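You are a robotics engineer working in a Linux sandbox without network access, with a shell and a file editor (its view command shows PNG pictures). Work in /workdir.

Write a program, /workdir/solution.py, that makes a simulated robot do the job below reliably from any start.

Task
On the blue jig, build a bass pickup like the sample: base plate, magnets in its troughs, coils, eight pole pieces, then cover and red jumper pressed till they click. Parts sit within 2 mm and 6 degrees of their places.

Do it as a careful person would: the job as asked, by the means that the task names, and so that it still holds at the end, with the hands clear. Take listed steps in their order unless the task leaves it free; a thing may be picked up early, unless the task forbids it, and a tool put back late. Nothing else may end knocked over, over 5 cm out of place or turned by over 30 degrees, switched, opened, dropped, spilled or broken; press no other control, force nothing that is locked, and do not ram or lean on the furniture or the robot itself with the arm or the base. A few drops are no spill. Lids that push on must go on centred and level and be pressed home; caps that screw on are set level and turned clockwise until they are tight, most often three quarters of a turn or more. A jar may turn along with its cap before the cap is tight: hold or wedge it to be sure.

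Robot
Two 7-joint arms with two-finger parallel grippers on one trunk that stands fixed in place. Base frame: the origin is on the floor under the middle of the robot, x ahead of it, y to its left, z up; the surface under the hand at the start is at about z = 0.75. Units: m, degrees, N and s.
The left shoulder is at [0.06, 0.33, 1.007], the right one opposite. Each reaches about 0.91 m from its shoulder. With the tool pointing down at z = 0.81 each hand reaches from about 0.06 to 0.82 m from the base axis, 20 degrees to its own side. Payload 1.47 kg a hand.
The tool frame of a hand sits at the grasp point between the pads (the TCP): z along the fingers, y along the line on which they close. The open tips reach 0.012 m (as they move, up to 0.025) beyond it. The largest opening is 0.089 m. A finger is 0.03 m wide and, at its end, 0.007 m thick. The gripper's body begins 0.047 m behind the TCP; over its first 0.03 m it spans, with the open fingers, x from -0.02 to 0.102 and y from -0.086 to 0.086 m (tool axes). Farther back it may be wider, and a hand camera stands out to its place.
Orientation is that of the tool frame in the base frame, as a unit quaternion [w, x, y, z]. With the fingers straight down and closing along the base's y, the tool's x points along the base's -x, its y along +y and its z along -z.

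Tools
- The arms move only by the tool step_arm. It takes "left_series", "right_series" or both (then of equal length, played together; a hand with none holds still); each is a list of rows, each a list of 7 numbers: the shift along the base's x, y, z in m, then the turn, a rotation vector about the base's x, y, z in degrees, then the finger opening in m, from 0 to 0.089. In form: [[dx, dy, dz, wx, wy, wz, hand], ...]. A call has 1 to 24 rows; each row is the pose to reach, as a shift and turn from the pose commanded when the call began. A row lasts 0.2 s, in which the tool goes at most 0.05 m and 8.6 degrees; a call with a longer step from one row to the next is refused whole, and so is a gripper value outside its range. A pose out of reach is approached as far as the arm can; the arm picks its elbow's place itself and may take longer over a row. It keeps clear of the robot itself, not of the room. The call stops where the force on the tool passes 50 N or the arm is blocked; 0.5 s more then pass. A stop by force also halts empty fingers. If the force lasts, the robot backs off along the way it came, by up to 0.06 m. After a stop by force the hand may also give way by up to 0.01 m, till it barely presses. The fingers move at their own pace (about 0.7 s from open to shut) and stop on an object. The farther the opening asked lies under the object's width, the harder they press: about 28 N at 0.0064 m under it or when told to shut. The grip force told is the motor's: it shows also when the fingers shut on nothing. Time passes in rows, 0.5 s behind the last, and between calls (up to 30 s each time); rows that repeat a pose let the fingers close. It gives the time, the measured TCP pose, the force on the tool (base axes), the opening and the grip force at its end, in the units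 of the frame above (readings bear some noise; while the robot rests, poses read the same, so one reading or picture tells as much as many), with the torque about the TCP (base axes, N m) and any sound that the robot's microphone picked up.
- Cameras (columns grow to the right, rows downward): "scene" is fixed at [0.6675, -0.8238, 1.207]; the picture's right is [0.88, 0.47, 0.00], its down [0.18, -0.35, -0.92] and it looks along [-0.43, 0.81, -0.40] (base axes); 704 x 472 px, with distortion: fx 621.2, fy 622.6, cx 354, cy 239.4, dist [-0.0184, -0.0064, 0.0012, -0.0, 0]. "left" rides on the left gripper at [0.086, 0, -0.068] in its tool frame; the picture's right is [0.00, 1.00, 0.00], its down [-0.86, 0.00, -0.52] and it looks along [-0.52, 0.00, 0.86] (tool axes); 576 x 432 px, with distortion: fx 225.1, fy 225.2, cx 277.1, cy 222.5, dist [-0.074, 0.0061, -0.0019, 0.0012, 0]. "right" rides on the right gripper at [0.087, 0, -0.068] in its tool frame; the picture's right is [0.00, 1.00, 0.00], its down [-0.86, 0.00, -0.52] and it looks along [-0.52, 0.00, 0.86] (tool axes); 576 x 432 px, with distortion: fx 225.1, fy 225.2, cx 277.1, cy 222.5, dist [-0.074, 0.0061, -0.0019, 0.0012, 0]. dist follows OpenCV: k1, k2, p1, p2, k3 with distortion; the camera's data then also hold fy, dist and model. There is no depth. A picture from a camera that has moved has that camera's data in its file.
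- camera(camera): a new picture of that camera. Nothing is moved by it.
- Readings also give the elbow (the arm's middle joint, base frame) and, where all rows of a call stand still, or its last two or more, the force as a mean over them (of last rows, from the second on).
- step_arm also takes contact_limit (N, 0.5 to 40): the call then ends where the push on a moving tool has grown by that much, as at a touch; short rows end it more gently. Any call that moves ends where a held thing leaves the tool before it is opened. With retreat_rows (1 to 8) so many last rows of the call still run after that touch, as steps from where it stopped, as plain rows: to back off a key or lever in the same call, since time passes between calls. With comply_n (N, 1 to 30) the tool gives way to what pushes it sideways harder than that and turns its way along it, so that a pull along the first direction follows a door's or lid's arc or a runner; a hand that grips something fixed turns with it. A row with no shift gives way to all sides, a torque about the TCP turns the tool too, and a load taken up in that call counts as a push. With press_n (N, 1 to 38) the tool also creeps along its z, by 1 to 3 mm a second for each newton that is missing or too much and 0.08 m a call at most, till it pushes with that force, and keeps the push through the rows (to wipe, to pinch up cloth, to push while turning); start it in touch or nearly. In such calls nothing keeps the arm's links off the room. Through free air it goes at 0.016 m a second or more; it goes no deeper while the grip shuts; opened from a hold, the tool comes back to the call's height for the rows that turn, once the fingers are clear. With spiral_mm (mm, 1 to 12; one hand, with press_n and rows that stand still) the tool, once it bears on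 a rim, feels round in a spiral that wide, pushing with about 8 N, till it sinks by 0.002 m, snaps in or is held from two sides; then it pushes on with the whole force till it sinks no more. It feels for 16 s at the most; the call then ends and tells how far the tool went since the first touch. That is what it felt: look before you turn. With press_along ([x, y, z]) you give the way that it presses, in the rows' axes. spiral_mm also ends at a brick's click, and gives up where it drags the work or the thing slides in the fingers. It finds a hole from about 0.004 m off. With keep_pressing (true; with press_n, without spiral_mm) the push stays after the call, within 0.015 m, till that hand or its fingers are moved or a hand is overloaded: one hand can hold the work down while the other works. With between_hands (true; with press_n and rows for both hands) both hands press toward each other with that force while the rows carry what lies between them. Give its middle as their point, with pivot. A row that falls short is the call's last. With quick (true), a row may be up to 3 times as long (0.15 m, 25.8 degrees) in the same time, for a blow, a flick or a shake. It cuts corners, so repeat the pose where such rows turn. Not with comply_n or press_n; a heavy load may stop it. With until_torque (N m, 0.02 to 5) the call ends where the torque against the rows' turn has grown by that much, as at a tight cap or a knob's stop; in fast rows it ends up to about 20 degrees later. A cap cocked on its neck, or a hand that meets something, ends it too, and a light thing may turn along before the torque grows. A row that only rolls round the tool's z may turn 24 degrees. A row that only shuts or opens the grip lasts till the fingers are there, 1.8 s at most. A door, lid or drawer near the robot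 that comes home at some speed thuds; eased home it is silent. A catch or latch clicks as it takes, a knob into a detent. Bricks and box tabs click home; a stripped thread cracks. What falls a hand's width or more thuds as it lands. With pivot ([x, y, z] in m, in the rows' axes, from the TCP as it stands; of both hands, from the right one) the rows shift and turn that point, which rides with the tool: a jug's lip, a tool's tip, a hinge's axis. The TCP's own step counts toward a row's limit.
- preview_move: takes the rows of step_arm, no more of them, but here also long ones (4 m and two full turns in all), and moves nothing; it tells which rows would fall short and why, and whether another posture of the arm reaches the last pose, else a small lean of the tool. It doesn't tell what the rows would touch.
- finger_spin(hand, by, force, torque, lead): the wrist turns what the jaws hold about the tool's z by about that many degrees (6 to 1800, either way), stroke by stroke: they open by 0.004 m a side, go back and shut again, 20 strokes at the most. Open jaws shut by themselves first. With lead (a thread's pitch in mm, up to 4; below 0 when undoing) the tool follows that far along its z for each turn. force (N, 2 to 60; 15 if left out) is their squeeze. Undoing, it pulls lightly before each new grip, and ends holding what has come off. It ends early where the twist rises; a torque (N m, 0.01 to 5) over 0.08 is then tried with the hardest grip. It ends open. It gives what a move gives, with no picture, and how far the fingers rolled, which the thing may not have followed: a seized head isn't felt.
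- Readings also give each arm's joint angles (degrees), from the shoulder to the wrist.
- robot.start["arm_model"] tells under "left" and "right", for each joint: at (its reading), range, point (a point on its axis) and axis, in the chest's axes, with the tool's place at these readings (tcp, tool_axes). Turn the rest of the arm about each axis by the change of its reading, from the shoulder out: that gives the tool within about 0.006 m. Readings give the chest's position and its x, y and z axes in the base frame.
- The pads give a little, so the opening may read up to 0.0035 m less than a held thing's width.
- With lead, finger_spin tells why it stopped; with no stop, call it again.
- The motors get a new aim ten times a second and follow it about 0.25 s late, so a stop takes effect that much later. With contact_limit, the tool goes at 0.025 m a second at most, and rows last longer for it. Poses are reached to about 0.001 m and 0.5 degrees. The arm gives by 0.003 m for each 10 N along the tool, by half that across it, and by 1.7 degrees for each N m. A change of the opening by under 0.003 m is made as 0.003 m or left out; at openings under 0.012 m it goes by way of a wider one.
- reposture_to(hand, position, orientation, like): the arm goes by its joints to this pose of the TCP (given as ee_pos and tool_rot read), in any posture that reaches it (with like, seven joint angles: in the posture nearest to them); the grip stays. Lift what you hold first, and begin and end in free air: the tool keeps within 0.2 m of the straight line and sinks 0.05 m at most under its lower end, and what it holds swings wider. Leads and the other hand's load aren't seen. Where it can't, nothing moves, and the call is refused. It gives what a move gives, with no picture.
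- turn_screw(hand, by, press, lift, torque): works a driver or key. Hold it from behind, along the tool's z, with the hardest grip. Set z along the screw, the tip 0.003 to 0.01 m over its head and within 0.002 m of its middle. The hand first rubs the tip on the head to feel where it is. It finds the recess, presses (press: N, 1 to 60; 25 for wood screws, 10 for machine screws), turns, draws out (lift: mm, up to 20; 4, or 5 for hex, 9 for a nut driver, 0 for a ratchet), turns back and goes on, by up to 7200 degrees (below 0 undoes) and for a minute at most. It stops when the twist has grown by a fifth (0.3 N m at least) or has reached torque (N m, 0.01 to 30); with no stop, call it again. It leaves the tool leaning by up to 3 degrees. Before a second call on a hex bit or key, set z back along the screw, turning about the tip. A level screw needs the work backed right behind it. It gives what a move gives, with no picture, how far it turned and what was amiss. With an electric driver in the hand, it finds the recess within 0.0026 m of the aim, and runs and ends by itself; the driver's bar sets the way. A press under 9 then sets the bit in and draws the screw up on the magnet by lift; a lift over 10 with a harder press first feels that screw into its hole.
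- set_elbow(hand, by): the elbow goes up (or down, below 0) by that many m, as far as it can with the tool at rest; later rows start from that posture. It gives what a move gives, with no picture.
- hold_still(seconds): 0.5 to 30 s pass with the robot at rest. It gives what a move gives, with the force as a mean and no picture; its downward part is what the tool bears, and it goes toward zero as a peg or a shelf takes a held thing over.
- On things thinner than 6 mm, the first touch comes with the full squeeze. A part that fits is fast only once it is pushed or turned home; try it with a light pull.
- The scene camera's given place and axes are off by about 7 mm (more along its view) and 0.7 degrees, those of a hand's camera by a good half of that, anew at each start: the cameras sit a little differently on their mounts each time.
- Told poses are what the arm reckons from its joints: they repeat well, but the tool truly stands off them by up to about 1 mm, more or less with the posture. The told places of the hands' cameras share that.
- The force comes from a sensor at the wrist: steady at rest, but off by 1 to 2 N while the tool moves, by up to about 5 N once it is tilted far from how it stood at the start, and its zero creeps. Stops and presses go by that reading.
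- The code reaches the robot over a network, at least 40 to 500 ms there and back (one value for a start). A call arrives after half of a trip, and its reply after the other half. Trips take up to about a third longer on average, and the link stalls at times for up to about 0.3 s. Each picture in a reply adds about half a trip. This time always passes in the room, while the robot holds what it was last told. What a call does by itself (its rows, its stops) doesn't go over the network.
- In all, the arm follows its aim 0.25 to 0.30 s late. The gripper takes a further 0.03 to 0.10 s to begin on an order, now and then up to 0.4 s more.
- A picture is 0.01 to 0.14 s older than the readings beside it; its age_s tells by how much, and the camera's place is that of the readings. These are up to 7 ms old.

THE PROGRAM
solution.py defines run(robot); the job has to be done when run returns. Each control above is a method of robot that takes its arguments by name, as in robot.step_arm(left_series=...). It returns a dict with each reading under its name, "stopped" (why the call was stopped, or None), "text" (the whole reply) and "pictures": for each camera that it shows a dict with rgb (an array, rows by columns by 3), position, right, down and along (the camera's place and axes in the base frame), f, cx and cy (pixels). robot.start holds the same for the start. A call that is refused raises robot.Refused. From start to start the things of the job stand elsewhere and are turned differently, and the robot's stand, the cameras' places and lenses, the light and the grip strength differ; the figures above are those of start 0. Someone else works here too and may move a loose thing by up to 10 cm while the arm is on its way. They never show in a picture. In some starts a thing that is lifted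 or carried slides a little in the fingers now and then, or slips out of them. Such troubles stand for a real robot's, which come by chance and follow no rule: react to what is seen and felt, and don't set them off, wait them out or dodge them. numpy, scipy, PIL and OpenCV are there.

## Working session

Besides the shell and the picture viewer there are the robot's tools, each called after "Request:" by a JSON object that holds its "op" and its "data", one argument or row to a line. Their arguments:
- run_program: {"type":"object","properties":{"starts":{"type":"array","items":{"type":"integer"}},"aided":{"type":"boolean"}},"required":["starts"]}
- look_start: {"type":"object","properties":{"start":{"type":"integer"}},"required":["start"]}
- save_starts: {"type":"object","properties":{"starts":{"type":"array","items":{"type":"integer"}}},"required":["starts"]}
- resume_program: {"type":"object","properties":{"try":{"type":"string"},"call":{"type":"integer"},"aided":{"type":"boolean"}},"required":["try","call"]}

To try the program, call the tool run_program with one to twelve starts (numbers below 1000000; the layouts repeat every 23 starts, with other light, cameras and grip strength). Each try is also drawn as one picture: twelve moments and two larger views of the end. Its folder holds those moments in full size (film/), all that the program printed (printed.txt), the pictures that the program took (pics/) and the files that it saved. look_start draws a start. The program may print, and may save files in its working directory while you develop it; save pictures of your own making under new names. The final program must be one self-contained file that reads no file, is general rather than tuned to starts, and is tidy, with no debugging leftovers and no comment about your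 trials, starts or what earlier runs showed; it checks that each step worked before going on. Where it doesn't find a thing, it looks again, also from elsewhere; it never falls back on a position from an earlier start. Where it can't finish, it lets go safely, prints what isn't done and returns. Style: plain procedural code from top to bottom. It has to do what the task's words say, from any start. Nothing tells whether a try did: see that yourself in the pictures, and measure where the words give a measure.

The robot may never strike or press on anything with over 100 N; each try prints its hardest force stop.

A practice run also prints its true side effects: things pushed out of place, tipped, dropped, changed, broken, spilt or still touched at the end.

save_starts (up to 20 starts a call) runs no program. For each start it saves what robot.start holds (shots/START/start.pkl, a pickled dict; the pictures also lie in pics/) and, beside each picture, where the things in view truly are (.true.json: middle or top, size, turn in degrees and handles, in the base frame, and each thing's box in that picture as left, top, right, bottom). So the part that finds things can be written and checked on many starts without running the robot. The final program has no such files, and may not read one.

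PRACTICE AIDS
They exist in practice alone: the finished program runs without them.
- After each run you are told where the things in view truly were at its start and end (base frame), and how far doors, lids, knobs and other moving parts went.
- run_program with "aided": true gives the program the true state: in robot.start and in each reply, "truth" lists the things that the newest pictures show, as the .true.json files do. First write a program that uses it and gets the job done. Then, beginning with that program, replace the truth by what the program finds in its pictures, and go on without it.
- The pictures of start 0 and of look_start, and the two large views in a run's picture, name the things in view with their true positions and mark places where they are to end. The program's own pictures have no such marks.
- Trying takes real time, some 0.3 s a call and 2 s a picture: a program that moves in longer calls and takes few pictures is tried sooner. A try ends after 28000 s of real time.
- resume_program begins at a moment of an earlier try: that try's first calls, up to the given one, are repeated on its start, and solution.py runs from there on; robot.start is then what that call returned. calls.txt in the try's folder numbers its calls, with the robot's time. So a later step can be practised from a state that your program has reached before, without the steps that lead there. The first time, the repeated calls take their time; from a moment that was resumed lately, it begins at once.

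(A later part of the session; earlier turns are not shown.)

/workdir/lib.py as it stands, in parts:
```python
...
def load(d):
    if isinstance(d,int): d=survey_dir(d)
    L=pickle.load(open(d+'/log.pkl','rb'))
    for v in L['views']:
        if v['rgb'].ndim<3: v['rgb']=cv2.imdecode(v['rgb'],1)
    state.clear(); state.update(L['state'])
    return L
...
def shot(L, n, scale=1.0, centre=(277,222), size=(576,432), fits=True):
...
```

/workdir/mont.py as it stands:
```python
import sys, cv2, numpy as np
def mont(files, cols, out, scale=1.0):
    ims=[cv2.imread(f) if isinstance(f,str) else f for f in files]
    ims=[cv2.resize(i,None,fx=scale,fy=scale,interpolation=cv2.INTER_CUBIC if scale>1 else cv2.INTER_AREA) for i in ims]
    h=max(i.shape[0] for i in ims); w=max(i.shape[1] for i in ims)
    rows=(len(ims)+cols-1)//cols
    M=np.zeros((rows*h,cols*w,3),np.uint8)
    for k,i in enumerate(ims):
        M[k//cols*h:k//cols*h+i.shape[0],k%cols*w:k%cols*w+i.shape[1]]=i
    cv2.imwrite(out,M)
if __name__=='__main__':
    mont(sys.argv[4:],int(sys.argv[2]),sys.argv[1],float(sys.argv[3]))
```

Request:
{"op": "run_program", "data": {
  "starts": [0,2,4,5,6,9,11,15,17,22],
  "aided": true
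}}

```text
start 0: the program ran to its end; ended at 1151 s after 532 calls; force stops 0; side effects: none; picture: runs/018_start0/film.png
truly, at the start (base frame, m): base plate middle [0.387, 0.413, 0.756], turned 81.0 degrees; magnet bar middle [0.432, 0.135, 0.764], turned -92.0 degrees; wound coil middle [0.527, 0.298, 0.756], turned -78.0 degrees; magnet bar middle [0.384, 0.134, 0.764], turned -87.0 degrees; wound coil middle [0.425, 0.241, 0.756], turned -176.0 degrees; pole piece middle [0.305, -0.096, 0.759], turned 104.0 degrees; pole piece middle [0.361, -0.374, 0.759], turned -117.0 degrees; pole piece middle [0.391, 0.06, 0.759], turned -154.0 degrees; pole piece middle [0.652, -0.154, 0.759], turned -129.0 degrees; pole piece middle [0.39, -0.129, 0.759], turned 106.0 degrees; pole piece middle [0.539, -0.091, 0.759], turned 91.0 degrees; pole piece middle [0.356, 0.063, 0.759], turned -21.0 degrees; pole piece middle [0.543, -0.037, 0.759], turned 125.0 degrees; pickup cover middle [0.46, -0.204, 0.759], turned -112.0 degrees; red jumper middle [0.312, 0.076, 0.756], turned 75.0 degrees; cross screwdriver middle [0.595, 0.22, 0.765], turned -97.0 degrees
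truly, at the end (base frame, m): base plate middle [0.465, -0.045, 0.772], turned -90.0 degrees; wound coil middle [0.454, -0.044, 0.779], turned 90.0 degrees; wound coil middle [0.477, -0.045, 0.779], turned 90.0 degrees; pole piece middle [0.454, -0.034, 0.782], turned -93.0 degrees; pole piece middle [0.476, -0.016, 0.782], turned 97.0 degrees; pole piece middle [0.476, -0.054, 0.782], turned 124.0 degrees; pole piece middle [0.476, -0.073, 0.782], turned 146.0 degrees; pole piece middle [0.453, -0.016, 0.782], turned -79.0 degrees; pole piece middle [0.453, -0.053, 0.782], turned -87.0 degrees; pole piece middle [0.288, 0.049, 0.759], turned -17.0 degrees; pole piece middle [0.476, -0.035, 0.782], turned -56.0 degrees; pickup cover middle [0.46, -0.204, 0.759], turned -112.0 degrees; red jumper middle [0.312, 0.076, 0.756], turned 75.0 degrees; mounted sample middle [0.483, -0.363, 0.767], turned -89.0 degrees; guitar pick middle [0.618, 0.505, 0.752], turned -110.0 degrees; pick tray middle [0.62, 0.47, 0.759], turned -90.0 degrees
Not done: pole pieces, cover, red jumper.
real 1167 cpu 92 views 146

start 2: the program ran to its end; ended at 800 s after 462 calls; force stops 0; side effects: none; picture: runs/018_start2/film.png
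truly, at the start (base frame, m): base plate middle [0.549, 0.79, 0.756], turned -81.0 degrees; magnet bar middle [0.479, 0.637, 0.764], turned -92.0 degrees; wound coil middle [0.424, 0.737, 0.756], turned 122.0 degrees; magnet bar middle [0.431, 0.635, 0.764], turned -87.0 degrees; wound coil middle [0.557, 0.894, 0.756], turned 1.0 degrees; pole piece middle [0.586, 0.342, 0.759], turned -61.0 degrees; pole piece middle [0.433, 0.46, 0.759], turned -162.0 degrees; pole piece middle [0.515, 0.57, 0.759], turned -1.0 degrees; pole piece middle [0.449, 0.374, 0.759], turned 114.0 degrees; pole piece middle [0.395, 0.096, 0.759], turned -75.0 degrees; pole piece middle [0.416, 0.562, 0.759], turned -156.0 degrees; pole piece middle [0.514, 0.334, 0.759], turned 39.0 degrees; pole piece middle [0.354, 0.153, 0.759], turned -113.0 degrees; pickup cover middle [0.384, 0.409, 0.759], turned 93.0 degrees; red jumper middle [0.455, 0.569, 0.756], turned 37.0 degrees; blue jig middle [0.515, 0.455, 0.762], turned -90.0 degrees
truly, at the end (base frame, m): base plate middle [0.515, 0.454, 0.772], turned -90.0 degrees; pole piece middle [0.504, 0.445, 0.782], turned -146.0 degrees; pole piece middle [0.504, 0.426, 0.782], turned 102.0 degrees; pole piece middle [0.525, 0.483, 0.782], turned -91.0 degrees; pole piece middle [0.525, 0.464, 0.782], turned 28.0 degrees; pole piece middle [0.504, 0.464, 0.782], turned -170.0 degrees; pole piece middle [0.504, 0.483, 0.782], turned 116.0 degrees; pole piece middle [0.525, 0.445, 0.782], turned -56.0 degrees; pole piece middle [0.526, 0.426, 0.782], turned 156.0 degrees; pickup cover middle [0.515, 0.454, 0.78], turned -89.0 degrees; red jumper middle [0.528, 0.397, 0.779], turned -62.0 degrees; parts rest middle [0.489, 0.637,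 0.756], turned -89.0 degrees; blue jig middle [0.515, 0.455, 0.762], turned -90.0 degrees; pole rack middle [0.41, 0.27, 0.754], turned -90.0 degrees; marker pen middle [0.635, 0.44, 0.759], turned -99.0 degrees; cross screwdriver middle [0.645, 0.72, 0.765], turned -97.0 degrees
The pickup is built.
real 878 cpu 60 views 122

start 4: the program ran to its end; ended at 1535 s after 691 calls; force stops 0; side effects: none; picture: runs/018_start4/film.png
truly, at the start (base frame, m): base plate middle [0.839, 0.385, 0.764], turned -75.0 degrees; magnet bar middle [0.734, 0.267, 0.764], turned -146.0 degrees; wound coil middle [0.911, 0.255, 0.756], turned 25.0 degrees; magnet bar middle [0.705, 0.305, 0.764], turned -141.0 degrees; wound coil middle [0.835, 0.314, 0.756], turned -141.0 degrees; pole piece middle [0.595, 0.097, 0.759], turned 45.0 degrees; pole piece middle [0.476, -0.06, 0.759], turned -82.0 degrees; pole piece middle [0.603, 0.155, 0.759], turned -128.0 degrees; pole piece middle [0.661, 0.172, 0.759], turned 127.0 degrees; pole piece middle [0.554, 0.16, 0.759], turned 78.0 degrees; pole piece middle [0.554, 0.088, 0.759], turned -91.0 degrees; pole piece middle [0.54, 0.198, 0.759], turned -120.0 degrees; pole piece middle [0.529, 0.0, 0.759], turned 103.0 degrees; pickup cover middle [0.552, -0.073, 0.759], turned -153.0 degrees; red jumper middle [0.516, 0.17, 0.756], turned -56.0 degrees; pole rack middle [0.445, 0.007, 0.754], turned -135.0 degrees
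truly, at the end (base frame, m): base plate middle [0.651, 0.064, 0.772], turned -135.0 degrees; pole piece middle [0.624, 0.052, 0.782], turned -44.0 degrees; pole piece middle [0.68, 0.076, 0.782], turned 147.0 degrees; pole piece middle [0.64, 0.036, 0.782], turned 101.0 degrees; pole piece middle [0.664, 0.092, 0.782], turned -13.0 degrees; pole piece middle [0.651, 0.078, 0.782], turned -56.0 degrees; pole piece middle [0.666, 0.063, 0.782], turned 134.0 degrees; pole piece middle [0.638, 0.065, 0.782], turned 136.0 degrees; pole piece middle [0.653, 0.05, 0.782], turned -95.0 degrees; pickup cover middle [0.651, 0.064, 0.78], turned 45.0 degrees; red jumper middle [0.62, 0.014, 0.779], turned 152.0 degrees; mounted sample middle [0.438, -0.17, 0.767], turned -135.0 degrees
The pickup is built.
real 1466 cpu 95 views 184

start 5: the program ran to its end; ended at 761 s after 406 calls; force stops 0; side effects: none; picture: runs/018_start5/film.png
truly, at the start (base frame, m): base plate middle [0.814, 0.35, 0.767], turned -16.0 degrees; magnet bar middle [0.722, 0.217, 0.764], turned -140.0 degrees; wound coil middle [0.881, 0.238, 0.756], turned 86.0 degrees; magnet bar middle [0.69, 0.252, 0.764], turned -135.0 degrees; wound coil middle [0.84, 0.342, 0.756], turned -128.0 degrees; pole piece middle [0.393, 0.012, 0.755], turned -134.0 degrees; pole piece middle [0.563, 0.076, 0.759], turned 59.0 degrees; pole piece middle [0.489, 0.14, 0.759], turned 163.0 degrees; pole piece middle [0.37, -0.114, 0.759], turned 92.0 degrees; pole piece middle [0.635, 0.221, 0.759], turned 19.0 degrees; pole piece middle [0.602, 0.108, 0.759], turned -6.0 degrees; pole piece middle [0.323, -0.073, 0.759], turned 37.0 degrees; pole piece middle [0.479, 0.095, 0.759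], turned 159.0 degrees; pickup cover middle [0.561, -0.069, 0.759], turned -125.0 degrees; red jumper middle [0.564, 0.141, 0.756], turned -27.0 degrees; mounted sample middle [0.438, -0.17, 0.767], turned -135.0 degrees
truly, at the end (base frame, m): base plate middle [0.651, 0.064, 0.772], turned -135.0 degrees; wound coil middle [0.66, 0.056, 0.779], turned 45.0 degrees; magnet bar middle [0.644, 0.073, 0.772], turned 45.0 degrees; wound coil middle [0.704, 0.169, 0.756], turned 127.0 degrees; pole piece middle [0.393, 0.012, 0.755], turned -134.0 degrees; pole piece middle [0.563, 0.076, 0.759], turned 59.0 degrees; pole piece middle [0.489, 0.14, 0.759], turned 163.0 degrees; pole piece middle [0.37, -0.114, 0.759], turned 92.0 degrees; pole piece middle [0.635, 0.221, 0.759], turned 19.0 degrees; pole piece middle [0.602, 0.108, 0.759], turned -6.0 degrees; pole piece middle [0.323, -0.073, 0.759], turned 37.0 degrees; pole piece middle [0.479, 0.095, 0.759], turned 159.0 degrees; pickup cover middle [0.561, -0.069, 0.759], turned -125.0 degrees; red jumper middle [0.564, 0.141, 0.756], turned -27.0 degrees; mounted sample middle [0.438, -0.17, 0.767], turned -135.0 degrees
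Not done: coils, pole pieces, cover, red jumper.
real 741 cpu 74 views 117

start 6: the program ran to its end; ended at 1296 s after 607 calls; force stops 0; side effects: none; picture: runs/018_start6/film.png
truly, at the start (base frame, m): base plate middle [0.728, 0.427, 0.767], turned -120.0 degrees; magnet bar middle [0.649, 0.19, 0.764], turned -93.0 degrees; wound coil middle [0.71, 0.411, 0.756], turned -57.0 degrees; magnet bar middle [0.601, 0.19, 0.764], turned -88.0 degrees; wound coil middle [0.579, 0.305, 0.756], turned -65.0 degrees; pole piece middle [0.612, 0.042, 0.759], turned 158.0 degrees; pole piece middle [0.647, -0.342, 0.759], turned -130.0 degrees; pole piece middle [0.569, -0.081, 0.759], turned 29.0 degrees; pole piece middle [0.725, -0.216, 0.759], turned 87.0 degrees; pole piece middle [0.561, -0.302, 0.759], turned 81.0 degrees; pole piece middle [0.564, -0.008, 0.759], turned 70.0 degrees; pole piece middle [0.694, -0.108, 0.759], turned -26.0 degrees; pole piece middle [0.685, 0.13, 0.759], turned 7.0 degrees; pickup cover middle [0.751, -0.139, 0.759], turned -93.0 degrees; red jumper middle [0.74, 0.267, 0.756], turned -19.0 degrees; pole rack middle [0.61, -0.18, 0.754], turned -90.0 degrees
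truly, at the end (base frame, m): base plate middle [0.715, 0.005, 0.772], turned -90.0 degrees; wound coil middle [0.726, 0.005, 0.779], turned 90.0 degrees; pole piece middle [0.704, -0.005, 0.782], turned 69.0 degrees; pole piece middle [0.726, 0.014, 0.782], turned 147.0 degrees; pole piece middle [0.704, 0.033, 0.782], turned -94.0 degrees; pole piece middle [0.726, 0.033, 0.782], turned -9.0 degrees; pole piece middle [0.704, 0.014, 0.782], turned -79.0 degrees; pole piece middle [0.726, -0.005, 0.782], turned -144.0 degrees; pole piece middle [0.704, -0.024, 0.782], turned -121.0 degrees; pickup cover middle [0.715, 0.005, 0.78], turned -90.0 degrees; red jumper middle [0.728, -0.052, 0.779], turned -41.0 degrees
The pickup is built.
real 1269 cpu 84 views 167

start 9: the program ran to its end; ended at 1032 s after 515 calls; force stops 0; side effects: none; picture: runs/018_start9/film.png
truly, at the start (base frame, m): base plate middle [0.652, 0.333, 0.756], turned 179.0 degrees; magnet bar middle [0.617, 0.208, 0.764], turned -90.0 degrees; wound coil middle [0.507, 0.436, 0.756], turned 50.0 degrees; magnet bar middle [0.569, 0.206, 0.764], turned -85.0 degrees; wound coil middle [0.62, 0.46, 0.756], turned -52.0 degrees; pole piece middle [0.563, 0.073, 0.759], turned -49.0 degrees; pole piece middle [0.507, -0.24, 0.759], turned -25.0 degrees; pole piece middle [0.59, -0.054, 0.759], turned 108.0 degrees; pole piece middle [0.571, 0.027, 0.759], turned 172.0 degrees; pole piece middle [0.541, 0.039, 0.759], turned 170.0 degrees; pole piece middle [0.558, -0.041, 0.759], turned 90.0 degrees; pole piece middle [0.491, -0.032, 0.759], turned -78.0 degrees; pole piece middle [0.572, -0.253, 0.759], turned -128.0 degrees; pickup cover middle [0.639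, -0.126, 0.759], turned -94.0 degrees; red jumper middle [0.528, 0.289, 0.756], turned -120.0 degrees; pole rack middle [0.56, -0.13, 0.754], turned -90.0 degrees
truly, at the end (base frame, m): base plate middle [0.666, 0.054, 0.772], turned -90.0 degrees; pole piece middle [0.676, 0.064, 0.782], turned -146.0 degrees; pole piece middle [0.676, 0.026, 0.782], turned -120.0 degrees; pole piece middle [0.655, 0.083, 0.782], turned 124.0 degrees; pole piece middle [0.655, 0.064, 0.782], turned 79.0 degrees; pole piece middle [0.676, 0.045, 0.782], turned 79.0 degrees; pole piece middle [0.655, 0.045, 0.782], turned -91.0 degrees; pole piece middle [0.655, 0.027, 0.782], turned -169.0 degrees; pole piece middle [0.677, 0.083, 0.782], turned -161.0 degrees; pickup cover middle [0.666, 0.054, 0.78], turned -90.0 degrees; red jumper middle [0.678, -0.003, 0.779], turned 179.0 degrees
The pickup is built.
real 1142 cpu 75 views 140

start 11: the program ran to its end; ended at 685 s after 358 calls; force stops 0; side effects: none; picture: runs/018_start11/film.png
truly, at the start (base frame, m): base plate middle [0.677, 0.39, 0.756], turned 8.0 degrees; magnet bar middle [0.572, 0.202, 0.764], turned -96.0 degrees; wound coil middle [0.58, 0.281, 0.756], turned 14.0 degrees; magnet bar middle [0.524, 0.204, 0.764], turned -91.0 degrees; wound coil middle [0.533, 0.401, 0.756], turned 1.0 degrees; pole piece middle [0.728, 0.157, 0.759], turned 22.0 degrees; pole piece middle [0.543, 0.105, 0.759], turned 175.0 degrees; pole piece middle [0.732, -0.128, 0.759], turned -105.0 degrees; pole piece middle [0.563, 0.054, 0.759], turned 16.0 degrees; pole piece middle [0.545, -0.013, 0.759], turned -67.0 degrees; pole piece middle [0.511, 0.007, 0.759], turned 41.0 degrees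; pole piece middle [0.621, -0.062, 0.759], turned -42.0 degrees; pole piece middle [0.59, -0.277, 0.759], turned -21.0 degrees; pickup cover middle [0.68, -0.11, 0.759], turned -94.0 degrees; red jumper middle [0.764, 0.176, 0.756], turned 98.0 degrees; parts rest middle [0.582, 0.201, 0.756], turned -93.0 degrees
truly, at the end (base frame, m): base plate middle [0.665, 0.055, 0.772], turned -90.0 degrees; magnet bar middle [0.677, 0.055, 0.77], turned 91.0 degrees; wound coil middle [0.635, 0.154, 0.756], turned -6.0 degrees; magnet bar middle [0.654, 0.055, 0.77], turned -90.0 degrees; wound coil middle [0.677, 0.056, 0.779], turned -90.0 degrees; pole piece middle [0.728, 0.157, 0.759], turned 22.0 degrees; pole piece middle [0.543, 0.105, 0.759], turned 175.0 degrees; pole piece middle [0.732, -0.128, 0.759], turned -105.0 degrees; pole piece middle [0.563, 0.054, 0.759], turned 16.0 degrees; pole piece middle [0.545, -0.013, 0.759], turned -67.0 degrees; pole piece middle [0.511, 0.007, 0.759], turned 41.0 degrees; pole piece middle [0.621, -0.062, 0.759], turned -42.0 degrees; pole piece middle [0.59, -0.277, 0.759], turned -21.0 degrees; pickup cover middle [0.68, -0.11, 0.759], turned -94.0 degrees; red jumper middle [0.764, 0.176, 0.756], turned 98.0 degrees
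Not done: coils, pole pieces, cover, red jumper.
real 647 cpu 69 views 98

start 15: the program ran to its end; ended at 1150 s after 552 calls; force stops 0; side effects: none; picture: runs/018_start15/film.png
truly, at the start (base frame, m): base plate middle [0.88, 0.191, 0.764], turned 60.0 degrees; magnet bar middle [0.743, 0.128, 0.764], turned -154.0 degrees; wound coil middle [0.912, 0.249, 0.756], turned -174.0 degrees; magnet bar middle [0.72, 0.17, 0.764], turned -149.0 degrees; wound coil middle [0.758, 0.261, 0.756], turned -18.0 degrees; pole piece middle [0.496, 0.022, 0.759], turned -88.0 degrees; pole piece middle [0.576, -0.159, 0.759], turned -44.0 degrees; pole piece middle [0.604, 0.048, 0.759], turned 66.0 degrees; pole piece middle [0.413, -0.001, 0.759], turned -172.0 degrees; pole piece middle [0.326, -0.23, 0.759], turned 131.0 degrees; pole piece middle [0.323, -0.171, 0.759], turned -81.0 degrees; pole piece middle [0.597, 0.118, 0.759], turned -39.0 degrees; pole piece middle [0.502, 0.086, 0.759], turned -80.0 degrees; pickup cover middle [0.477, -0.161, 0.759], turned 47.0 degrees; red jumper middle [0.633, -0.223, 0.756], turned -93.0 degrees; pole rack middle [0.41, -0.099, 0.754], turned -135.0 degrees
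truly, at the end (base frame, m): base plate middle [0.615, -0.041, 0.772], turned -135.0 degrees; pole piece middle [0.588, -0.054, 0.782], turned 141.0 degrees; pole piece middle [0.63, -0.042, 0.782], turned 92.0 degrees; pole piece middle [0.601, -0.04, 0.782], turned -152.0 degrees; pickup cover middle [0.615, -0.041, 0.78], turned 45.0 degrees; red jumper middle [0.584, -0.091, 0.779], turned -31.0 degrees; mounted sample middle [0.403, -0.276, 0.767], turned -135.0 degrees; microfibre cloth middle [0.591, -0.381, 0.753], its own corners [[0.575, -0.206, 0.753], [0.421, -0.389, 0.754], [0.604, -0.546, 0.753], [0.758, -0.364, 0.753]], 100% lying open
The pickup is built.
real 1237 cpu 74 views 147

start 17: the program ran to its end; ended at 1211 s after 579 calls; force stops 0; side effects: none; picture: runs/018_start17/film.png
truly, at the start (base frame, m): base plate middle [0.862, 0.191, 0.763], turned -122.0 degrees; magnet bar middle [0.719, 0.084, 0.764], turned -145.0 degrees; wound coil middle [0.791, 0.278, 0.756], turned -116.0 degrees; magnet bar middle [0.689, 0.122, 0.764], turned -140.0 degrees; wound coil middle [0.808, 0.167, 0.756], turned -102.0 degrees; pole piece middle [0.556, -0.071, 0.759], turned -13.0 degrees; pole piece middle [0.712, -0.268, 0.759], turned -41.0 degrees; pole piece middle [0.619, 0.008, 0.759], turned 81.0 degrees; pole piece middle [0.541, 0.045, 0.759], turned -129.0 degrees; pole piece middle [0.613, 0.088, 0.759], turned 78.0 degrees; pole piece middle [0.35, -0.173, 0.759], turned -21.0 degrees; pole piece middle [0.336, -0.22, 0.759], turned 33.0 degrees; pole piece middle [0.433, -0.054, 0.759], turned -173.0 degrees; pickup cover middle [0.556, -0.217, 0.759], turned -120.0 degrees; red jumper middle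 [0.586, -0.017, 0.756], turned 141.0 degrees; pole rack middle [0.446, -0.134, 0.754], turned -135.0 degrees
truly, at the end (base frame, m): base plate middle [0.65, -0.078, 0.772], turned -135.0 degrees; wound coil middle [0.658, -0.086, 0.779], turned -135.0 degrees; wound coil middle [0.643, -0.071, 0.779], turned -135.0 degrees; pole piece middle [0.652, -0.092, 0.782], turned 123.0 degrees; pole piece middle [0.679, -0.066, 0.782], turned 105.0 degrees; pole piece middle [0.663, -0.051, 0.782], turned -147.0 degrees; pole piece middle [0.65, -0.064, 0.782], turned -34.0 degrees; pole piece middle [0.636, -0.077, 0.782], turned -102.0 degrees; pole piece middle [0.665, -0.079, 0.782], turned 118.0 degrees; pole piece middle [0.623, -0.091, 0.782], turned 169.0 degrees; pole piece middle [0.638, -0.106, 0.782], turned -57.0 degrees; pickup cover middle [0.65, -0.078, 0.78], turned -135.0 degrees; red jumper middle [0.619, -0.128, 0.779], turned -179.0 degrees; mounted sample middle [0.438, -0.311, 0.767], turned -135.0 degrees; microfibre cloth middle [0.626, -0.416, 0.753], its own corners [[0.61, -0.242, 0.753], [0.456, -0.424, 0.754], [0.64, -0.582, 0.753], [0.793, -0.399, 0.753]], 100% lying open
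The pickup is built.
real 1208 cpu 88 views 150

start 22: the program ran to its end; ended at 1358 s after 746 calls; force stops 0; side effects: none; picture: runs/018_start22/film.png
truly, at the start (base frame, m): base plate middle [0.928, 0.269, 0.756], turned 67.0 degrees; magnet bar middle [0.716, 0.179, 0.764], turned -134.0 degrees; wound coil middle [0.88, 0.166, 0.756], turned -147.0 degrees; magnet bar middle [0.68, 0.21, 0.764], turned -129.0 degrees; wound coil middle [0.794, 0.221, 0.756], turned -40.0 degrees; pole piece middle [0.572, 0.046, 0.759], turned -11.0 degrees; pole piece middle [0.539, -0.017, 0.759], turned 56.0 degrees; pole piece middle [0.671, -0.088, 0.759], turned -125.0 degrees; pole piece middle [0.331, -0.216, 0.759], turned -160.0 degrees; pole piece middle [0.67, -0.18, 0.759], turned -18.0 degrees; pole piece middle [0.518, 0.025, 0.759], turned 13.0 degrees; pole piece middle [0.722, -0.044, 0.759], turned 48.0 degrees; pole piece middle [0.507, -0.029, 0.759], turned 88.0 degrees; pickup cover middle [0.546, -0.133, 0.759], turned -138.0 degrees; red jumper middle [0.602, 0.155, 0.756], turned 115.0 degrees; mounted sample middle [0.438, -0.24, 0.767], turned -135.0 degrees
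truly, at the end (base frame, m): base plate middle [0.651, -0.007, 0.772], turned -134.0 degrees; pole piece middle [0.664, 0.022, 0.782], turned -145.0 degrees; pole piece middle [0.666, -0.007, 0.782], turned 171.0 degrees; pole piece middle [0.637, -0.005, 0.782], turned 12.0 degrees; pole piece middle [0.64, -0.035, 0.782], turned 126.0 degrees; pole piece middle [0.653, -0.021, 0.782], turned -123.0 degrees; pole piece middle [0.68, 0.006, 0.782], turned 57.0 degrees; pole piece middle [0.624, -0.019, 0.782], turned 126.0 degrees; pickup cover middle [0.651, -0.007, 0.78], turned -135.0 degrees; red jumper middle [0.628, 0.065, 0.757], turned 61.0 degrees; mounted sample middle [0.438, -0.24, 0.767], turned -135.0 degrees; microfibre cloth middle [0.626, -0.345, 0.753], its own corners [[0.61, -0.171, 0.753], [0.456, -0.354, 0.754], [0.64, -0.511, 0.753], [0.793, -0.328, 0.753]], 100% lying open
Not done: red jumper.
real 1549 cpu 127 views 167
```

View /workdir/runs/018_start2/film.png

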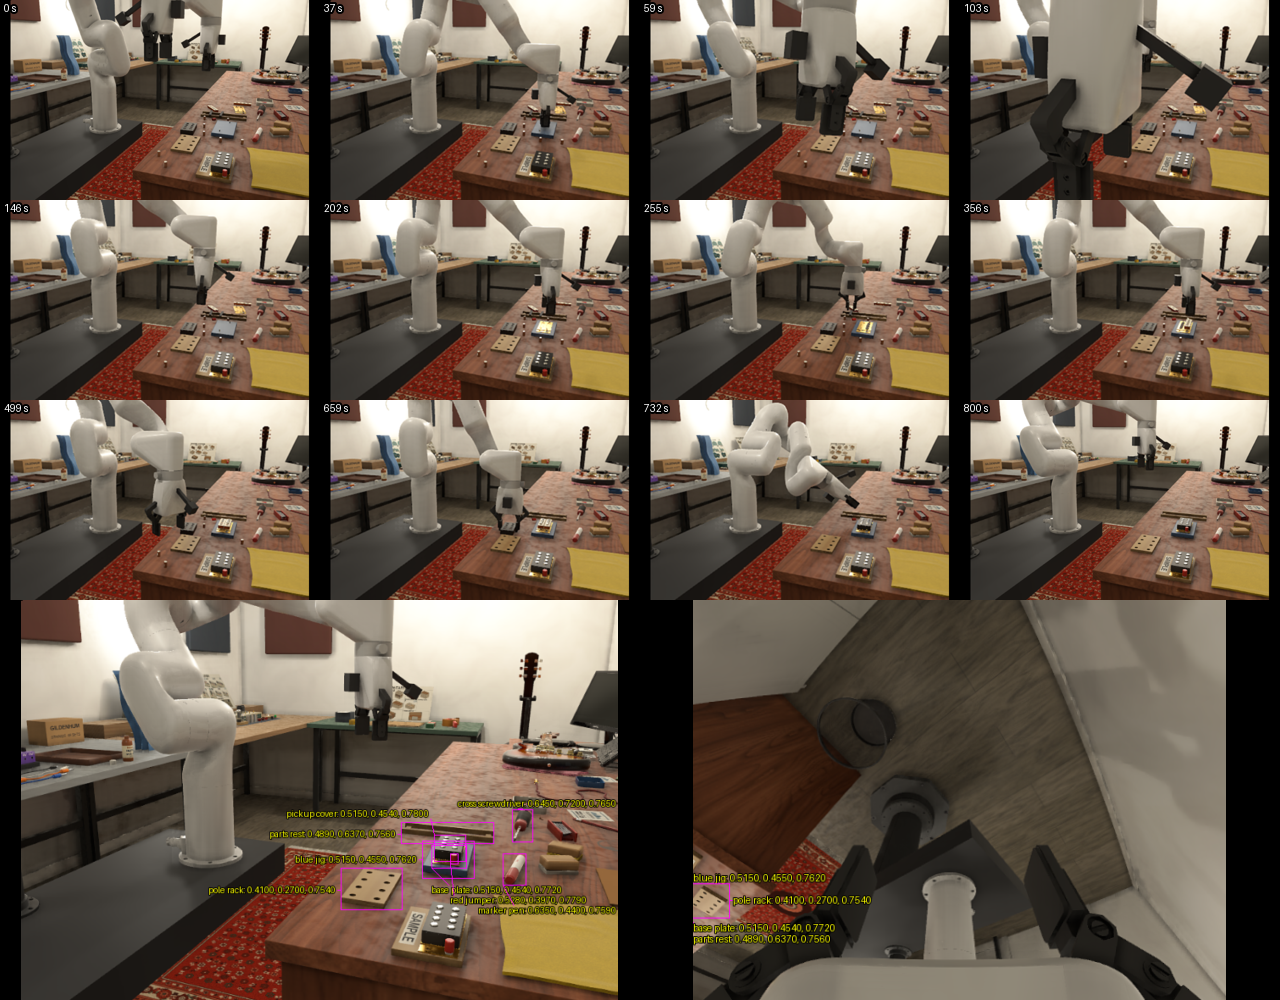

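```bash
cd /workdir
for s in 2 4 6 9 15 17 22; do echo "== $s: $(grep -c UNTWIST runs/018_start$s/trace.txt) untwists"; grep -E "heard|press_n': (2[6-9]|3)" runs/018_start$s/trace.txt | sed -e "s/, 'press_along': \[0, 0, -1\]//" | cut -c1-170; done
```

```text
== 2: 6 untwists
 695 v108   PLAY left {'press_n': 22} None at [515.1 455.4 799.3] F [-7.1 -1.4 20.7] heard: snap
 784 v119   PLAY left {'press_n': 18} None at [528.5 390.2 801.6] F [-6.3 -0.9 17.8] heard: snap
== 4: 5 untwists
1283 v164   PLAY left {'press_n': 22} None at [651.1  62.9 799.6] F [-11.3   5.9  21.7] heard: snap
1513 v181   PLAY left {'press_n': 18} None at [614.8   7.9 801.5] F [-9.5  3.9 16.8] heard: snap
== 6: 5 untwists
1165 v154   PLAY right {'press_n': 22} None at [715.3  -1.3 801.1] F [-10.6  -6.3  22.1] heard: snap
1275 v164   PLAY right {'press_n': 18} None at [728.4 -62.2 802.2] F [-6.4 -2.2 17.2] heard: snap
== 9: 2 untwists
 898 v126   PLAY right {'press_n': 22} None at [666.   53.8 800.1] F [-9.6 -8.2 21.2] heard: snap
1012 v137   PLAY left {'press_n': 18} None at [678.4 -10.2 801.8] F [-7.3  5.2 17.8] heard: snap
== 15: 3 untwists
1002 v133   PLAY right {'press_n': 22} None at [616.6 -41.  799.7] F [-10.1  -5.5  20.7] heard: snap
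1131 v144   PLAY right {'press_n': 18} None at [578.3 -97.5 802.1] F [-12.5  -8.5  17.8] heard: snap
== 17: 7 untwists
1000 v131   PLAY right {'press_n': 22} None at [650.5 -79.3 799.6] F [-10.2  -5.1  21.9] heard: snap
1193 v147   PLAY right {'press_n': 18} None at [ 614.8 -133.3  801.5] F [-6.6 -2.3 17.8] heard: snap
== 22: 3 untwists
 724 v111   PLAY right {'press_n': 22} None at [651.   -6.4 799.7] F [-12.4  -7.8  22. ] heard: snap
```

```bash
cd /workdir && awk '/SNAP 4 /{f=1} f' runs/018_start11/trace.txt | grep -v "fit \|refine" | cut -c1-130 | head -40; echo;  awk '/SNAP 1 /{f=1} f' runs/018_start5/trace.txt | grep -v "fit [pls][ii][cng]\|refine" | cut -c1-130 | head -75
```

```text
 472 v70 SNAP 4 call 248
 478 v72 inspect coil [580. 281. 750.] [580.7 279.9 751.0|0.0 0.0 14.4]
 478 v72 PLAN left direct tilt 0 skew 0  clash 0.0 
 486 v73   lower left 3.03 touch z 775.30 F [-0.1  0.   0.7]
 491 v73 pick True [-0.6 -0.0 0.0|0.0 -0.2 0.0] gap 21.2 F [ 0.2  0.  -0.7]
 494 v73   PLAY left  stopped in row 14 (left hand): the held thing left the tool; the commanded pose is now the at [638.3 103.3 8
 494 v73 seat False
 500 v75 inspect coil [638. 103. 750.] [635.4 153.4 750.5|0.0 -0.0 174.3]
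 500 v75 PLAN left direct tilt 0 skew 0  clash 116.0 
 509 v76   lower left 19.51 touch z 791.30 F [-0.1  0.   0.8]
 509 v76 pick False None gap 29.6 F [-0.1  0.   0.8]
 518 v78 inspect coil [635. 153. 750.] [635.6 153.5 751.0|-0.0 -0.0 173.8]
 518 v78 PLAN left direct tilt -8 skew 0  clash 73.0 
 527 v79   lower left 18.60 touch z 792.80 F [-0.5 -0.4  0.6]
 527 v79 pick False None gap 29.6 F [-0.5 -0.4  0.6]
 536 v81 inspect coil [636. 153. 751.] [635.5 153.2 750.9|0.0 -0.0 173.8]
 536 v81 PLAN left direct tilt 4 skew 0  clash 86.0 
 545 v82   lower left 18.07 touch z 791.30 F [ 0.1 -0.1  0.9]
 545 v82 pick False None gap 30.0 F [ 0.1 -0.1  0.9]
 554 v84 inspect coil [635. 153. 751.] [635.6 153.4 750.9|0.0 -0.0 173.7]
 554 v84 PLAN left fetch tilt 41 skew 0  clash 62.0 [ -80. -149.   30.]
 566 v85   lower left 14.76 touch z 790.60 F [0.2 0.5 1.5]
 566 v85 pick False None gap 29.6 F [0.2 0.5 1.5]
 575 v87 inspect coil [636. 153. 751.] [635.7 153.3 751.1|0.0 -0.0 173.8]
 575 v87 PLAN right fetch tilt 48 skew 0  clash 59.0 [ -80. -150.   29.]
 593 v88   lower left 14.59 touch z 789.70 F [0.  0.7 1. ]
 593 v88 pick False None gap 29.6 F [0.  0.7 1. ]
 604 v88 UNTWIST right [-21, -4, 20, 118, 2, 65, -1] [-8, -4, 8, 118, 0, 65, 0]
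 613 v90 inspect coil [636. 153. 751.] [635.7 153.4 750.9|0.0 -0.0 173.8]
 613 v90 PLAN left fetch tilt -30 skew 0  clash 65.0 [ -80. -138.   31.]
 623 v91   lower left 14.80 touch z 791.20 F [-1.1 -0.1  0.7]
 623 v91 pick False None gap 30.0 F [-1.1 -0.1  0.7]
 632 v93 inspect coil [636. 153. 751.] [635.7 153.3 750.9|0.0 -0.0 173.8]
 632 v93 PLAN right fetch tilt 34 skew 0  clash 75.0 [ -80. -147.   31.]
 649 v94   lower left 14.64 touch z 790.90 F [-0.3  0.2  1. ]
 649 v94 pick False None gap 29.6 F [-0.3  0.2  1. ]
 666 v96 inspect coil [636. 153. 751.] [635.6 153.5 750.9|0.0 -0.0 173.8]
 666 v96 PLAN left fetch tilt 54 skew 0  clash 59.0 [ -80. -151.   28.]
 676 v97   lower left 14.61 touch z 788.60 F [0.2 0.4 2.1]
 676 v97 pick False None gap 29.6 F [0.2 0.4 2.1]

 178 v33 SNAP 1 call 93
 183 v35 inspect magnet [723. 217. 762.] [723.1 217.5 762.3|0.0 -0.0 39.8]
 183 v35 PLAN left direct tilt 0 skew 0  clash 0.0 
 191 v36   lower left 0.11  z 789.40 F [-0.4 -0.1  0. ]
 192 v36   PLAY left  stopped in row 3 (left hand): the held thing left the tool; the commanded pose is now the  at [723.3 217.3 7
 192 v36 pick False None gap 0.0 F [-0.4 -0.1  2.9]
 202 v38 inspect magnet [723. 217. 762.] [719.4 223.0 762.2|0.0 -0.0 37.7]
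 202 v38 PLAN left direct tilt 0 skew 0  clash 0.0 
 212 v39   lower left 0.36  z 789.50 F [-0.1 -0.3  0.2]
 214 v39 pick False None gap 0.0 F [-0.3 -0.7  2.6]
 227 v41 inspect magnet [719. 223. 762.] [716.1 228.8 762.4|0.0 -0.0 36.9]
 227 v41 PLAN left direct tilt 0 skew 0  clash 0.0 
 234 v42   lower left -0.00  z 789.40 F [-0.3 -0.2  0.2]
 237 v42 pick True [0.4 -0.0 -0.1|-0.0 0.0 -0.0] gap 10.0 F [-0.3 -0.2 -0.4]
 243 v42   PLAY left  stopped in row 24 (left hand): the held thing left the tool; the commanded pose is now the at [662.6  70.3 8
 243 v42 seat False
 250 v44 inspect magnet [663.  71. 750.] [648.4 74.7 771.0|0.0 -0.0 34.5]
 250 v44 PLAN left direct tilt 0 skew 0  clash 0.0 
 258 v45   lower left 0.26  z 798.20 F [-0.1 -0.2  0.4]
 260 v45 pick False None gap 0.0 F [ 0.4 -0.2  2.7]
 270 v47 inspect magnet [648.  75. 771.] [647.0 76.9 770.3|0.0 -0.0 33.3]
 270 v47 PLAN left direct tilt 0 skew 0  clash 0.0 
 280 v48   lower left 0.04  z 797.30 F [-0.1 -0.1  0.1]
 283 v48 pick True [0.0 0.0 -0.0|-0.0 -0.1 -0.0] gap 10.0 F [-0.2 -0.3 -0.2]
 285 v49   goal z 794.38 [-0.7 -0.1 -0.1|-0.0 -0.0 0.0]
 289 v49   lower left 4.58 touch z 797.30 F [-0.1 -0.3  0.6]
 294 v49   wiggle 0.0016 z 797.30 [0.6 -0.6 1.6|0.2 0.0 0.0]
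 296 v50   goal z 794.38 [-0.5 -0.1 -0.0|0.0 -0.0 -0.0]
 300 v50   lower left 4.79 touch z 797.50 F [-0.2 -0.2  0.8]
 305 v50   wiggle 0.0024 z 795.40 [0.6 -0.2 3.5|0.0 0.1 -0.2]
 305 v50 seat True
 315 v52 PLACED magnet [0.3 -0.1 0.0|0.0 0.0 0.2]
 315 v52 SNAP 2 call 167
 321 v54 inspect magnet [691. 252. 762.] [690.7 253.3 762.1|-0.0 -0.0 44.8]
 321 v54 PLAN left direct tilt 0 skew 0  clash 0.0 
 329 v55   lower left 0.45  z 789.50 F [-0.1 -0.5  0.1]
 330 v55 pick False None gap 0.0 F [-0.2 -0.5  2.8]
 341 v57 inspect magnet [691. 253. 762.] [687.7 257.3 762.5|0.0 -0.0 45.0]
 341 v57 PLAN left direct tilt 0 skew 0  clash 1.0 
 352 v58   lower left -0.30  z 789.20 F [ 0.1 -0.4  0.2]
 354 v58 pick False None gap 0.0 F [-0.7 -0.6  3.3]
 366 v60 inspect magnet [688. 257. 763.] [695.2 250.9 762.3|-0.0 -0.0 45.2]
 366 v60 PLAN left direct tilt 0 skew 0  clash 2.0 
 374 v61   lower left -0.02  z 789.30 F [ 0.  -0.4  0. ]
 376 v61 pick True [0.3 -0.0 0.0|-0.0 -0.2 -0.0] gap 10.0 F [ 0.  -0.2 -0.3]
 384 v62   goal z 794.28 [0.0 -0.5 -0.0|0.0 0.0 0.1]
 388 v62   settle [-0.3 1.0 -0.4|-0.3 0.1 0.1]
 390 v62   lower left 4.85 touch z 797.60 F [ 0.2 -0.4  0.7]
 395 v62   wiggle 0.0016 z 796.90 [-0.1 -1.0 1.9|0.3 -0.5 0.1]
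 397 v63   goal z 794.00 [-3.7 -0.2 0.3|-0.0 3.0 0.3]
 398 v64   goal z 794.22 [-0.3 -0.5 0.0|-0.0 0.0 0.0]
 402 v64   lower left 5.15 touch z 797.90 F [ 0.1 -0.4  0.5]
 407 v64   wiggle 0.0024 z 797.10 [-0.5 -1.0 1.6|0.2 -0.1 -0.3]
 407 v64 seat True
 417 v66 PLACED magnet [-1.8 0.6 0.0|0.0 0.0 -0.6]
 417 v66 SNAP 3 call 223
 423 v68 inspect coil [882. 238. 750.] [881.4 238.7 750.3|0.0 0.0 85.8]
 423 v68 PLAN left fetch tilt 48 skew 48  clash 0.0 [-56. -96.  29.]
 441 v69   lower left 3.21 touch z 770.80 F [ 0.  -0.4  1.4]
 446 v69 pick True [-0.0 0.0 0.6|-0.0 -0.0 0.0] gap 21.1 F [ 0.3  0.  -0.2]
 454 v69   lower left 2.73 touch z 779.00 F [ 0.4 -0.6  0.9]
 466 v69 UNTWIST left [95, 23, -104, 117, 23, 70, -18] [1, -4, -1, 118, 0, 65, 0]
 470 v71 inspect coil [632. 180. 750.] [638.3 184.6 750.5|0.0 0.0 44.6]
 470 v71 PLAN left direct tilt 0 skew 0  clash 0.0 
 479 v72   lower left 2.94 touch z 774.80 F [-0.2 -0.2  0.7]
 483 v72 pick True [0.3 0.0 0.3|-0.0 -0.1 -0.0] gap 21.1 F [ 0.1 -0.3 -0.8]
 491 v73   goal z 799.05 [0.8 -1.1 0.5|-0.0 0.0 -0.2]
 494 v73   settle [-0.1 -0.3 0.6|0.2 -0.0 0.0]
 496 v73   lower left 7.65 touch z 804.70 F [ 0.  -0.3  0.3]
 502 v73   wiggle 0.0016 z 799.50 [0.1 0.5 7.2|0.2 -0.0 0.0]
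 502 v73 seat True
 512 v75 PLACED coil [-1.9 1.0 0.0|0.0 0.0 0.6]
 512 v75 SNAP 4 call 268
 551 v89 SURVEY {'wide': False}
 567 v91 inspect coil [841. 343. 750.] [841.1 342.0 750.1|0.0 0.0 52.2]
```

```bash
cd /workdir && python3 - <<'E'
from lib import *
L=load('runs/018_start11'); a=[shot(L,n,1.0,fits=False) for n in (74,75)]
L=load('runs/018_start0'); a+=[shot(L,n,1.0,fits=False) for n in (len(L['views'])-2,len(L['views'])-1)]
mont(a,2,'v/a.png')
E
awk '/SNAP 12 /{f=1} f' runs/018_start0/trace.txt | grep -v "fit \|refine" | cut -c1-200 | head -16;  awk '/SNAP 14 /{f=1} f' runs/018_start22/trace.txt | grep -v "fit \|refine" | cut -c1-150 | head -64
```

```text
 920 v118 SNAP 12 call 425
 930 v120 inspect pole piece [ 449. -405.  750.] lying [448.9 -406.3 753.4|0.0 -0.0 -0.0]
 930 v120 PLAN right fetch tilt -30 skew 0  clash 133.0 [205.  48.  31.]
 941 v121   lower left 16.61 touch z 800.60 F [-0.2 -0.7  0.7]
 941 v121 pick False None gap 26.8 F [-0.2 -0.7  0.7]
 955 v123 inspect pole piece [ 449. -406.  753.] lying [449.6 -405.9 753.0|0.0 -0.0 0.5]
 955 v123 PLAN right fetch tilt -30 skew 0  clash 173.0 [208.  51.  30.]
 965 v124   lower left 5.94 touch z 789.40 F [ 0.2  0.1 -0.1]
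 965 v124 pick False None gap 18.4 F [ 0.2  0.1 -0.1]
 977 v126 inspect pole piece [ 450. -406.  753.] lying [449.1 -405.9 752.4|0.0 -0.0 0.2]
 977 v126 PLAN right fetch tilt 34 skew 0  clash 131.0 [204.  47.  31.]
 987 v127   lower left 22.15 touch z 800.00 F [ 0.3 -0.8  0.8]
 987 v127 pick False None gap 26.8 F [ 0.3 -0.8  0.8]
1000 v129 inspect pole piece [ 449. -406.  752.] lying [449.9 -406.0 752.6|0.0 -0.0 0.4]
1000 v129 PLAN left fetch tilt 41 skew 0  clash 180.0 [202.  48.  30.]
1018 v130   lower left 23.62 touch z 801.20 F [-0.1  0.2  0.9]
 734 v113 SNAP 14 call 430
 755 v117 inspect red jumper [601. 157. 750.] lying [602.0 155.3 749.9|0.0 0.0 -69.7]
 755 v117 PLAN right raise tilt 55 skew 0  clash 4.0 [ -58. -134.   29.]
 774 v118   lower left 3.92 touch z 776.80 F [-0.4  0.7  1.3]
 777 v118 pick True [-0.3 0.0 -0.2|0.0 0.1 0.0] gap 12.0 F [-0.4  0.9  0.3]
 785 v118   lower left 3.89 touch z 780.00 F [0.8 0.3 0.1]
 800 v118 UNTWIST right [74, -14, -69, 118, -14, 67, 11] [2, -4, -2, 118, 0, 65, 0]
 808 v120 inspect red jumper [615. 122. 750.] [606.9 125.6 750.0|-0.0 0.0 0.0]
 808 v120 PLAN left direct tilt 0 skew 0  clash 0.0 
 814 v121   lower left -0.01  z 780.40 F [ 0.4 -0.6 -0.1]
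 817 v121 pick True [-0.7 0.0 -0.2|0.0 0.1 -0.0] gap 12.0 F [ 0.6 -0.5  0.2]
 823 v122   goal z 798.32 [-1.1 -0.2 -0.1|0.0 -0.0 0.1]
 826 v122   settle [0.2 -0.2 0.1|0.0 0.1 0.5]
 827 v122   lower left 12.18 touch z 808.50 F [ 0.7 -0.5  0.8]
 832 v122   wiggle 0.0016 z 808.50 [-0.6 -0.1 1.5|0.3 -0.1 -0.2]
 834 v123   goal z 798.36 [-1.3 -0.3 -0.1|0.0 -0.0 0.1]
 837 v123   settle [0.4 0.2 -0.2|-0.0 -0.0 -0.2]
 838 v123   lower left 12.04 touch z 808.40 F [ 0.1 -0.2  1. ]
 844 v123   wiggle 0.0024 z 808.40 [-0.0 -0.2 1.2|0.1 -0.1 0.4]
 845 v124   goal z 798.30 [-1.3 -0.8 -0.0|0.0 -0.0 -0.1]
 846 v124   settle [-0.1 -0.4 -0.1|-0.0 -0.0 -0.4]
 847 v124   lower left 12.30 touch z 808.60 F [ 0.3 -0.3  1. ]
 853 v124   wiggle 0.0034 z 802.50 [0.3 0.4 7.3|-0.0 -0.0 0.1]
 854 v124 seat False
 864 v124   lower left 3.14 touch z 780.60 F [ 0.7 -0.6  0.8]
 876 v126 inspect red jumper [626.  65. 750.] [627.2 65.5 749.9|0.0 0.0 -0.0]
 876 v126 PLAN left direct tilt 0 skew 45  clash 0.0 
 884 v127   lower left -0.66  z 779.70 F [ 0.6 -0.5  0.2]
 887 v127 pick True [-0.4 -0.0 0.7|0.0 -0.1 0.0] gap 12.0 F [ 0.8 -0.6  0.5]
 894 v128   goal z 797.42 [-1.2 -0.7 -0.0|0.0 -0.0 -0.1]
 898 v128   settle [0.3 0.4 0.0|0.4 -0.1 0.0]
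 899 v128   lower left 6.48 touch z 801.90 F [-0.2 -0.5  0.9]
 905 v128   wiggle 0.0016 z 801.80 [0.9 0.4 7.3|0.1 0.1 0.1]
 906 v129   goal z 797.46 [-1.4 -1.1 -0.0|-0.0 -0.0 -0.3]
 909 v129   settle [-0.5 -0.0 0.1|-0.1 0.3 0.2]
 910 v129   lower left 12.44 touch z 807.90 F [ 0.9 -0.6  0.9]
 916 v129   wiggle 0.0024 z 801.90 [0.4 0.6 6.5|0.2 -0.1 -0.3]
 917 v130   goal z 797.49 [-0.8 -1.1 -0.1|0.0 -0.0 -0.2]
 920 v130   lower left 11.71 touch z 807.20 F [ 0.5 -0.6  0. ]
 925 v130   wiggle 0.0034 z 802.00 [0.1 0.2 7.0|0.2 -0.1 0.1]
 926 v130 seat False
 937 v130   lower left 2.54 touch z 780.00 F [ 0.6 -0.4  0.7]
 949 v132 inspect red jumper [615.  77. 750.] [616.3 77.1 750.1|0.0 0.0 0.0]
 949 v132 PLAN left direct tilt 0 skew 0  clash 0.0 
 956 v133   lower left -0.28  z 780.30 F [ 0.6 -0.7  0.7]
 958 v133 pick True [0.2 -0.0 0.3|0.0 -0.1 0.0] gap 11.5 F [ 0.4 -0.7  0.3]
 964 v134   goal z 797.83 [-1.1 -1.4 -0.0|0.0 -0.0 -0.2]
 967 v134   settle [0.0 -0.8 0.0|-0.1 0.2 0.3]
 968 v134   lower left 12.37 touch z 808.20 F [ 0.8 -0.7  0.3]
 974 v134   wiggle 0.0016 z 808.00 [-0.0 0.2 1.3|0.4 -0.2 -0.4]
 975 v135   goal z 797.87 [-1.2 -1.1 -0.1|-0.0 -0.0 -0.3]
 978 v135   settle [0.8 -0.2 0.4|-0.4 -0.1 -0.2]
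 979 v135   lower left 11.23 touch z 807.10 F [ 0.5 -0.8  0.3]
 985 v135   wiggle 0.0024 z 802.30 [0.5 0.2 6.9|0.1 0.1 0.2]
 986 v136   goal z 797.82 [-1.3 -1.1 -0.0|0.0 -0.0 -0.2]
 989 v136   settle [-0.3 -0.4 0.2|0.3 -0.1 -0.2]
 990 v136   lower left 12.18 touch z 808.00 F [ 0.7 -0.8  0.8]
 996 v136   wiggle 0.0034 z 802.30 [1.0 0.6 7.2|-0.3 0.1 0.1]
 997 v136 seat False
1007 v136   lower left 2.94 touch z 780.40 F [ 1.  -0.5  0.7]
1019 v138 inspect red jumper [616.  77. 750.] [617.8 76.9 750.1|0.0 0.0 -0.0]
1019 v138 PLAN left direct tilt 0 skew 0  clash 0.0 
1027 v139   lower left -0.08  z 780.50 F [ 1.1 -0.6  0.6]
1029 v139 pick True [-0.6 0.0 -0.6|0.0 0.0 0.0] gap 12.0 F [ 0.7 -0.4  0.1]
```

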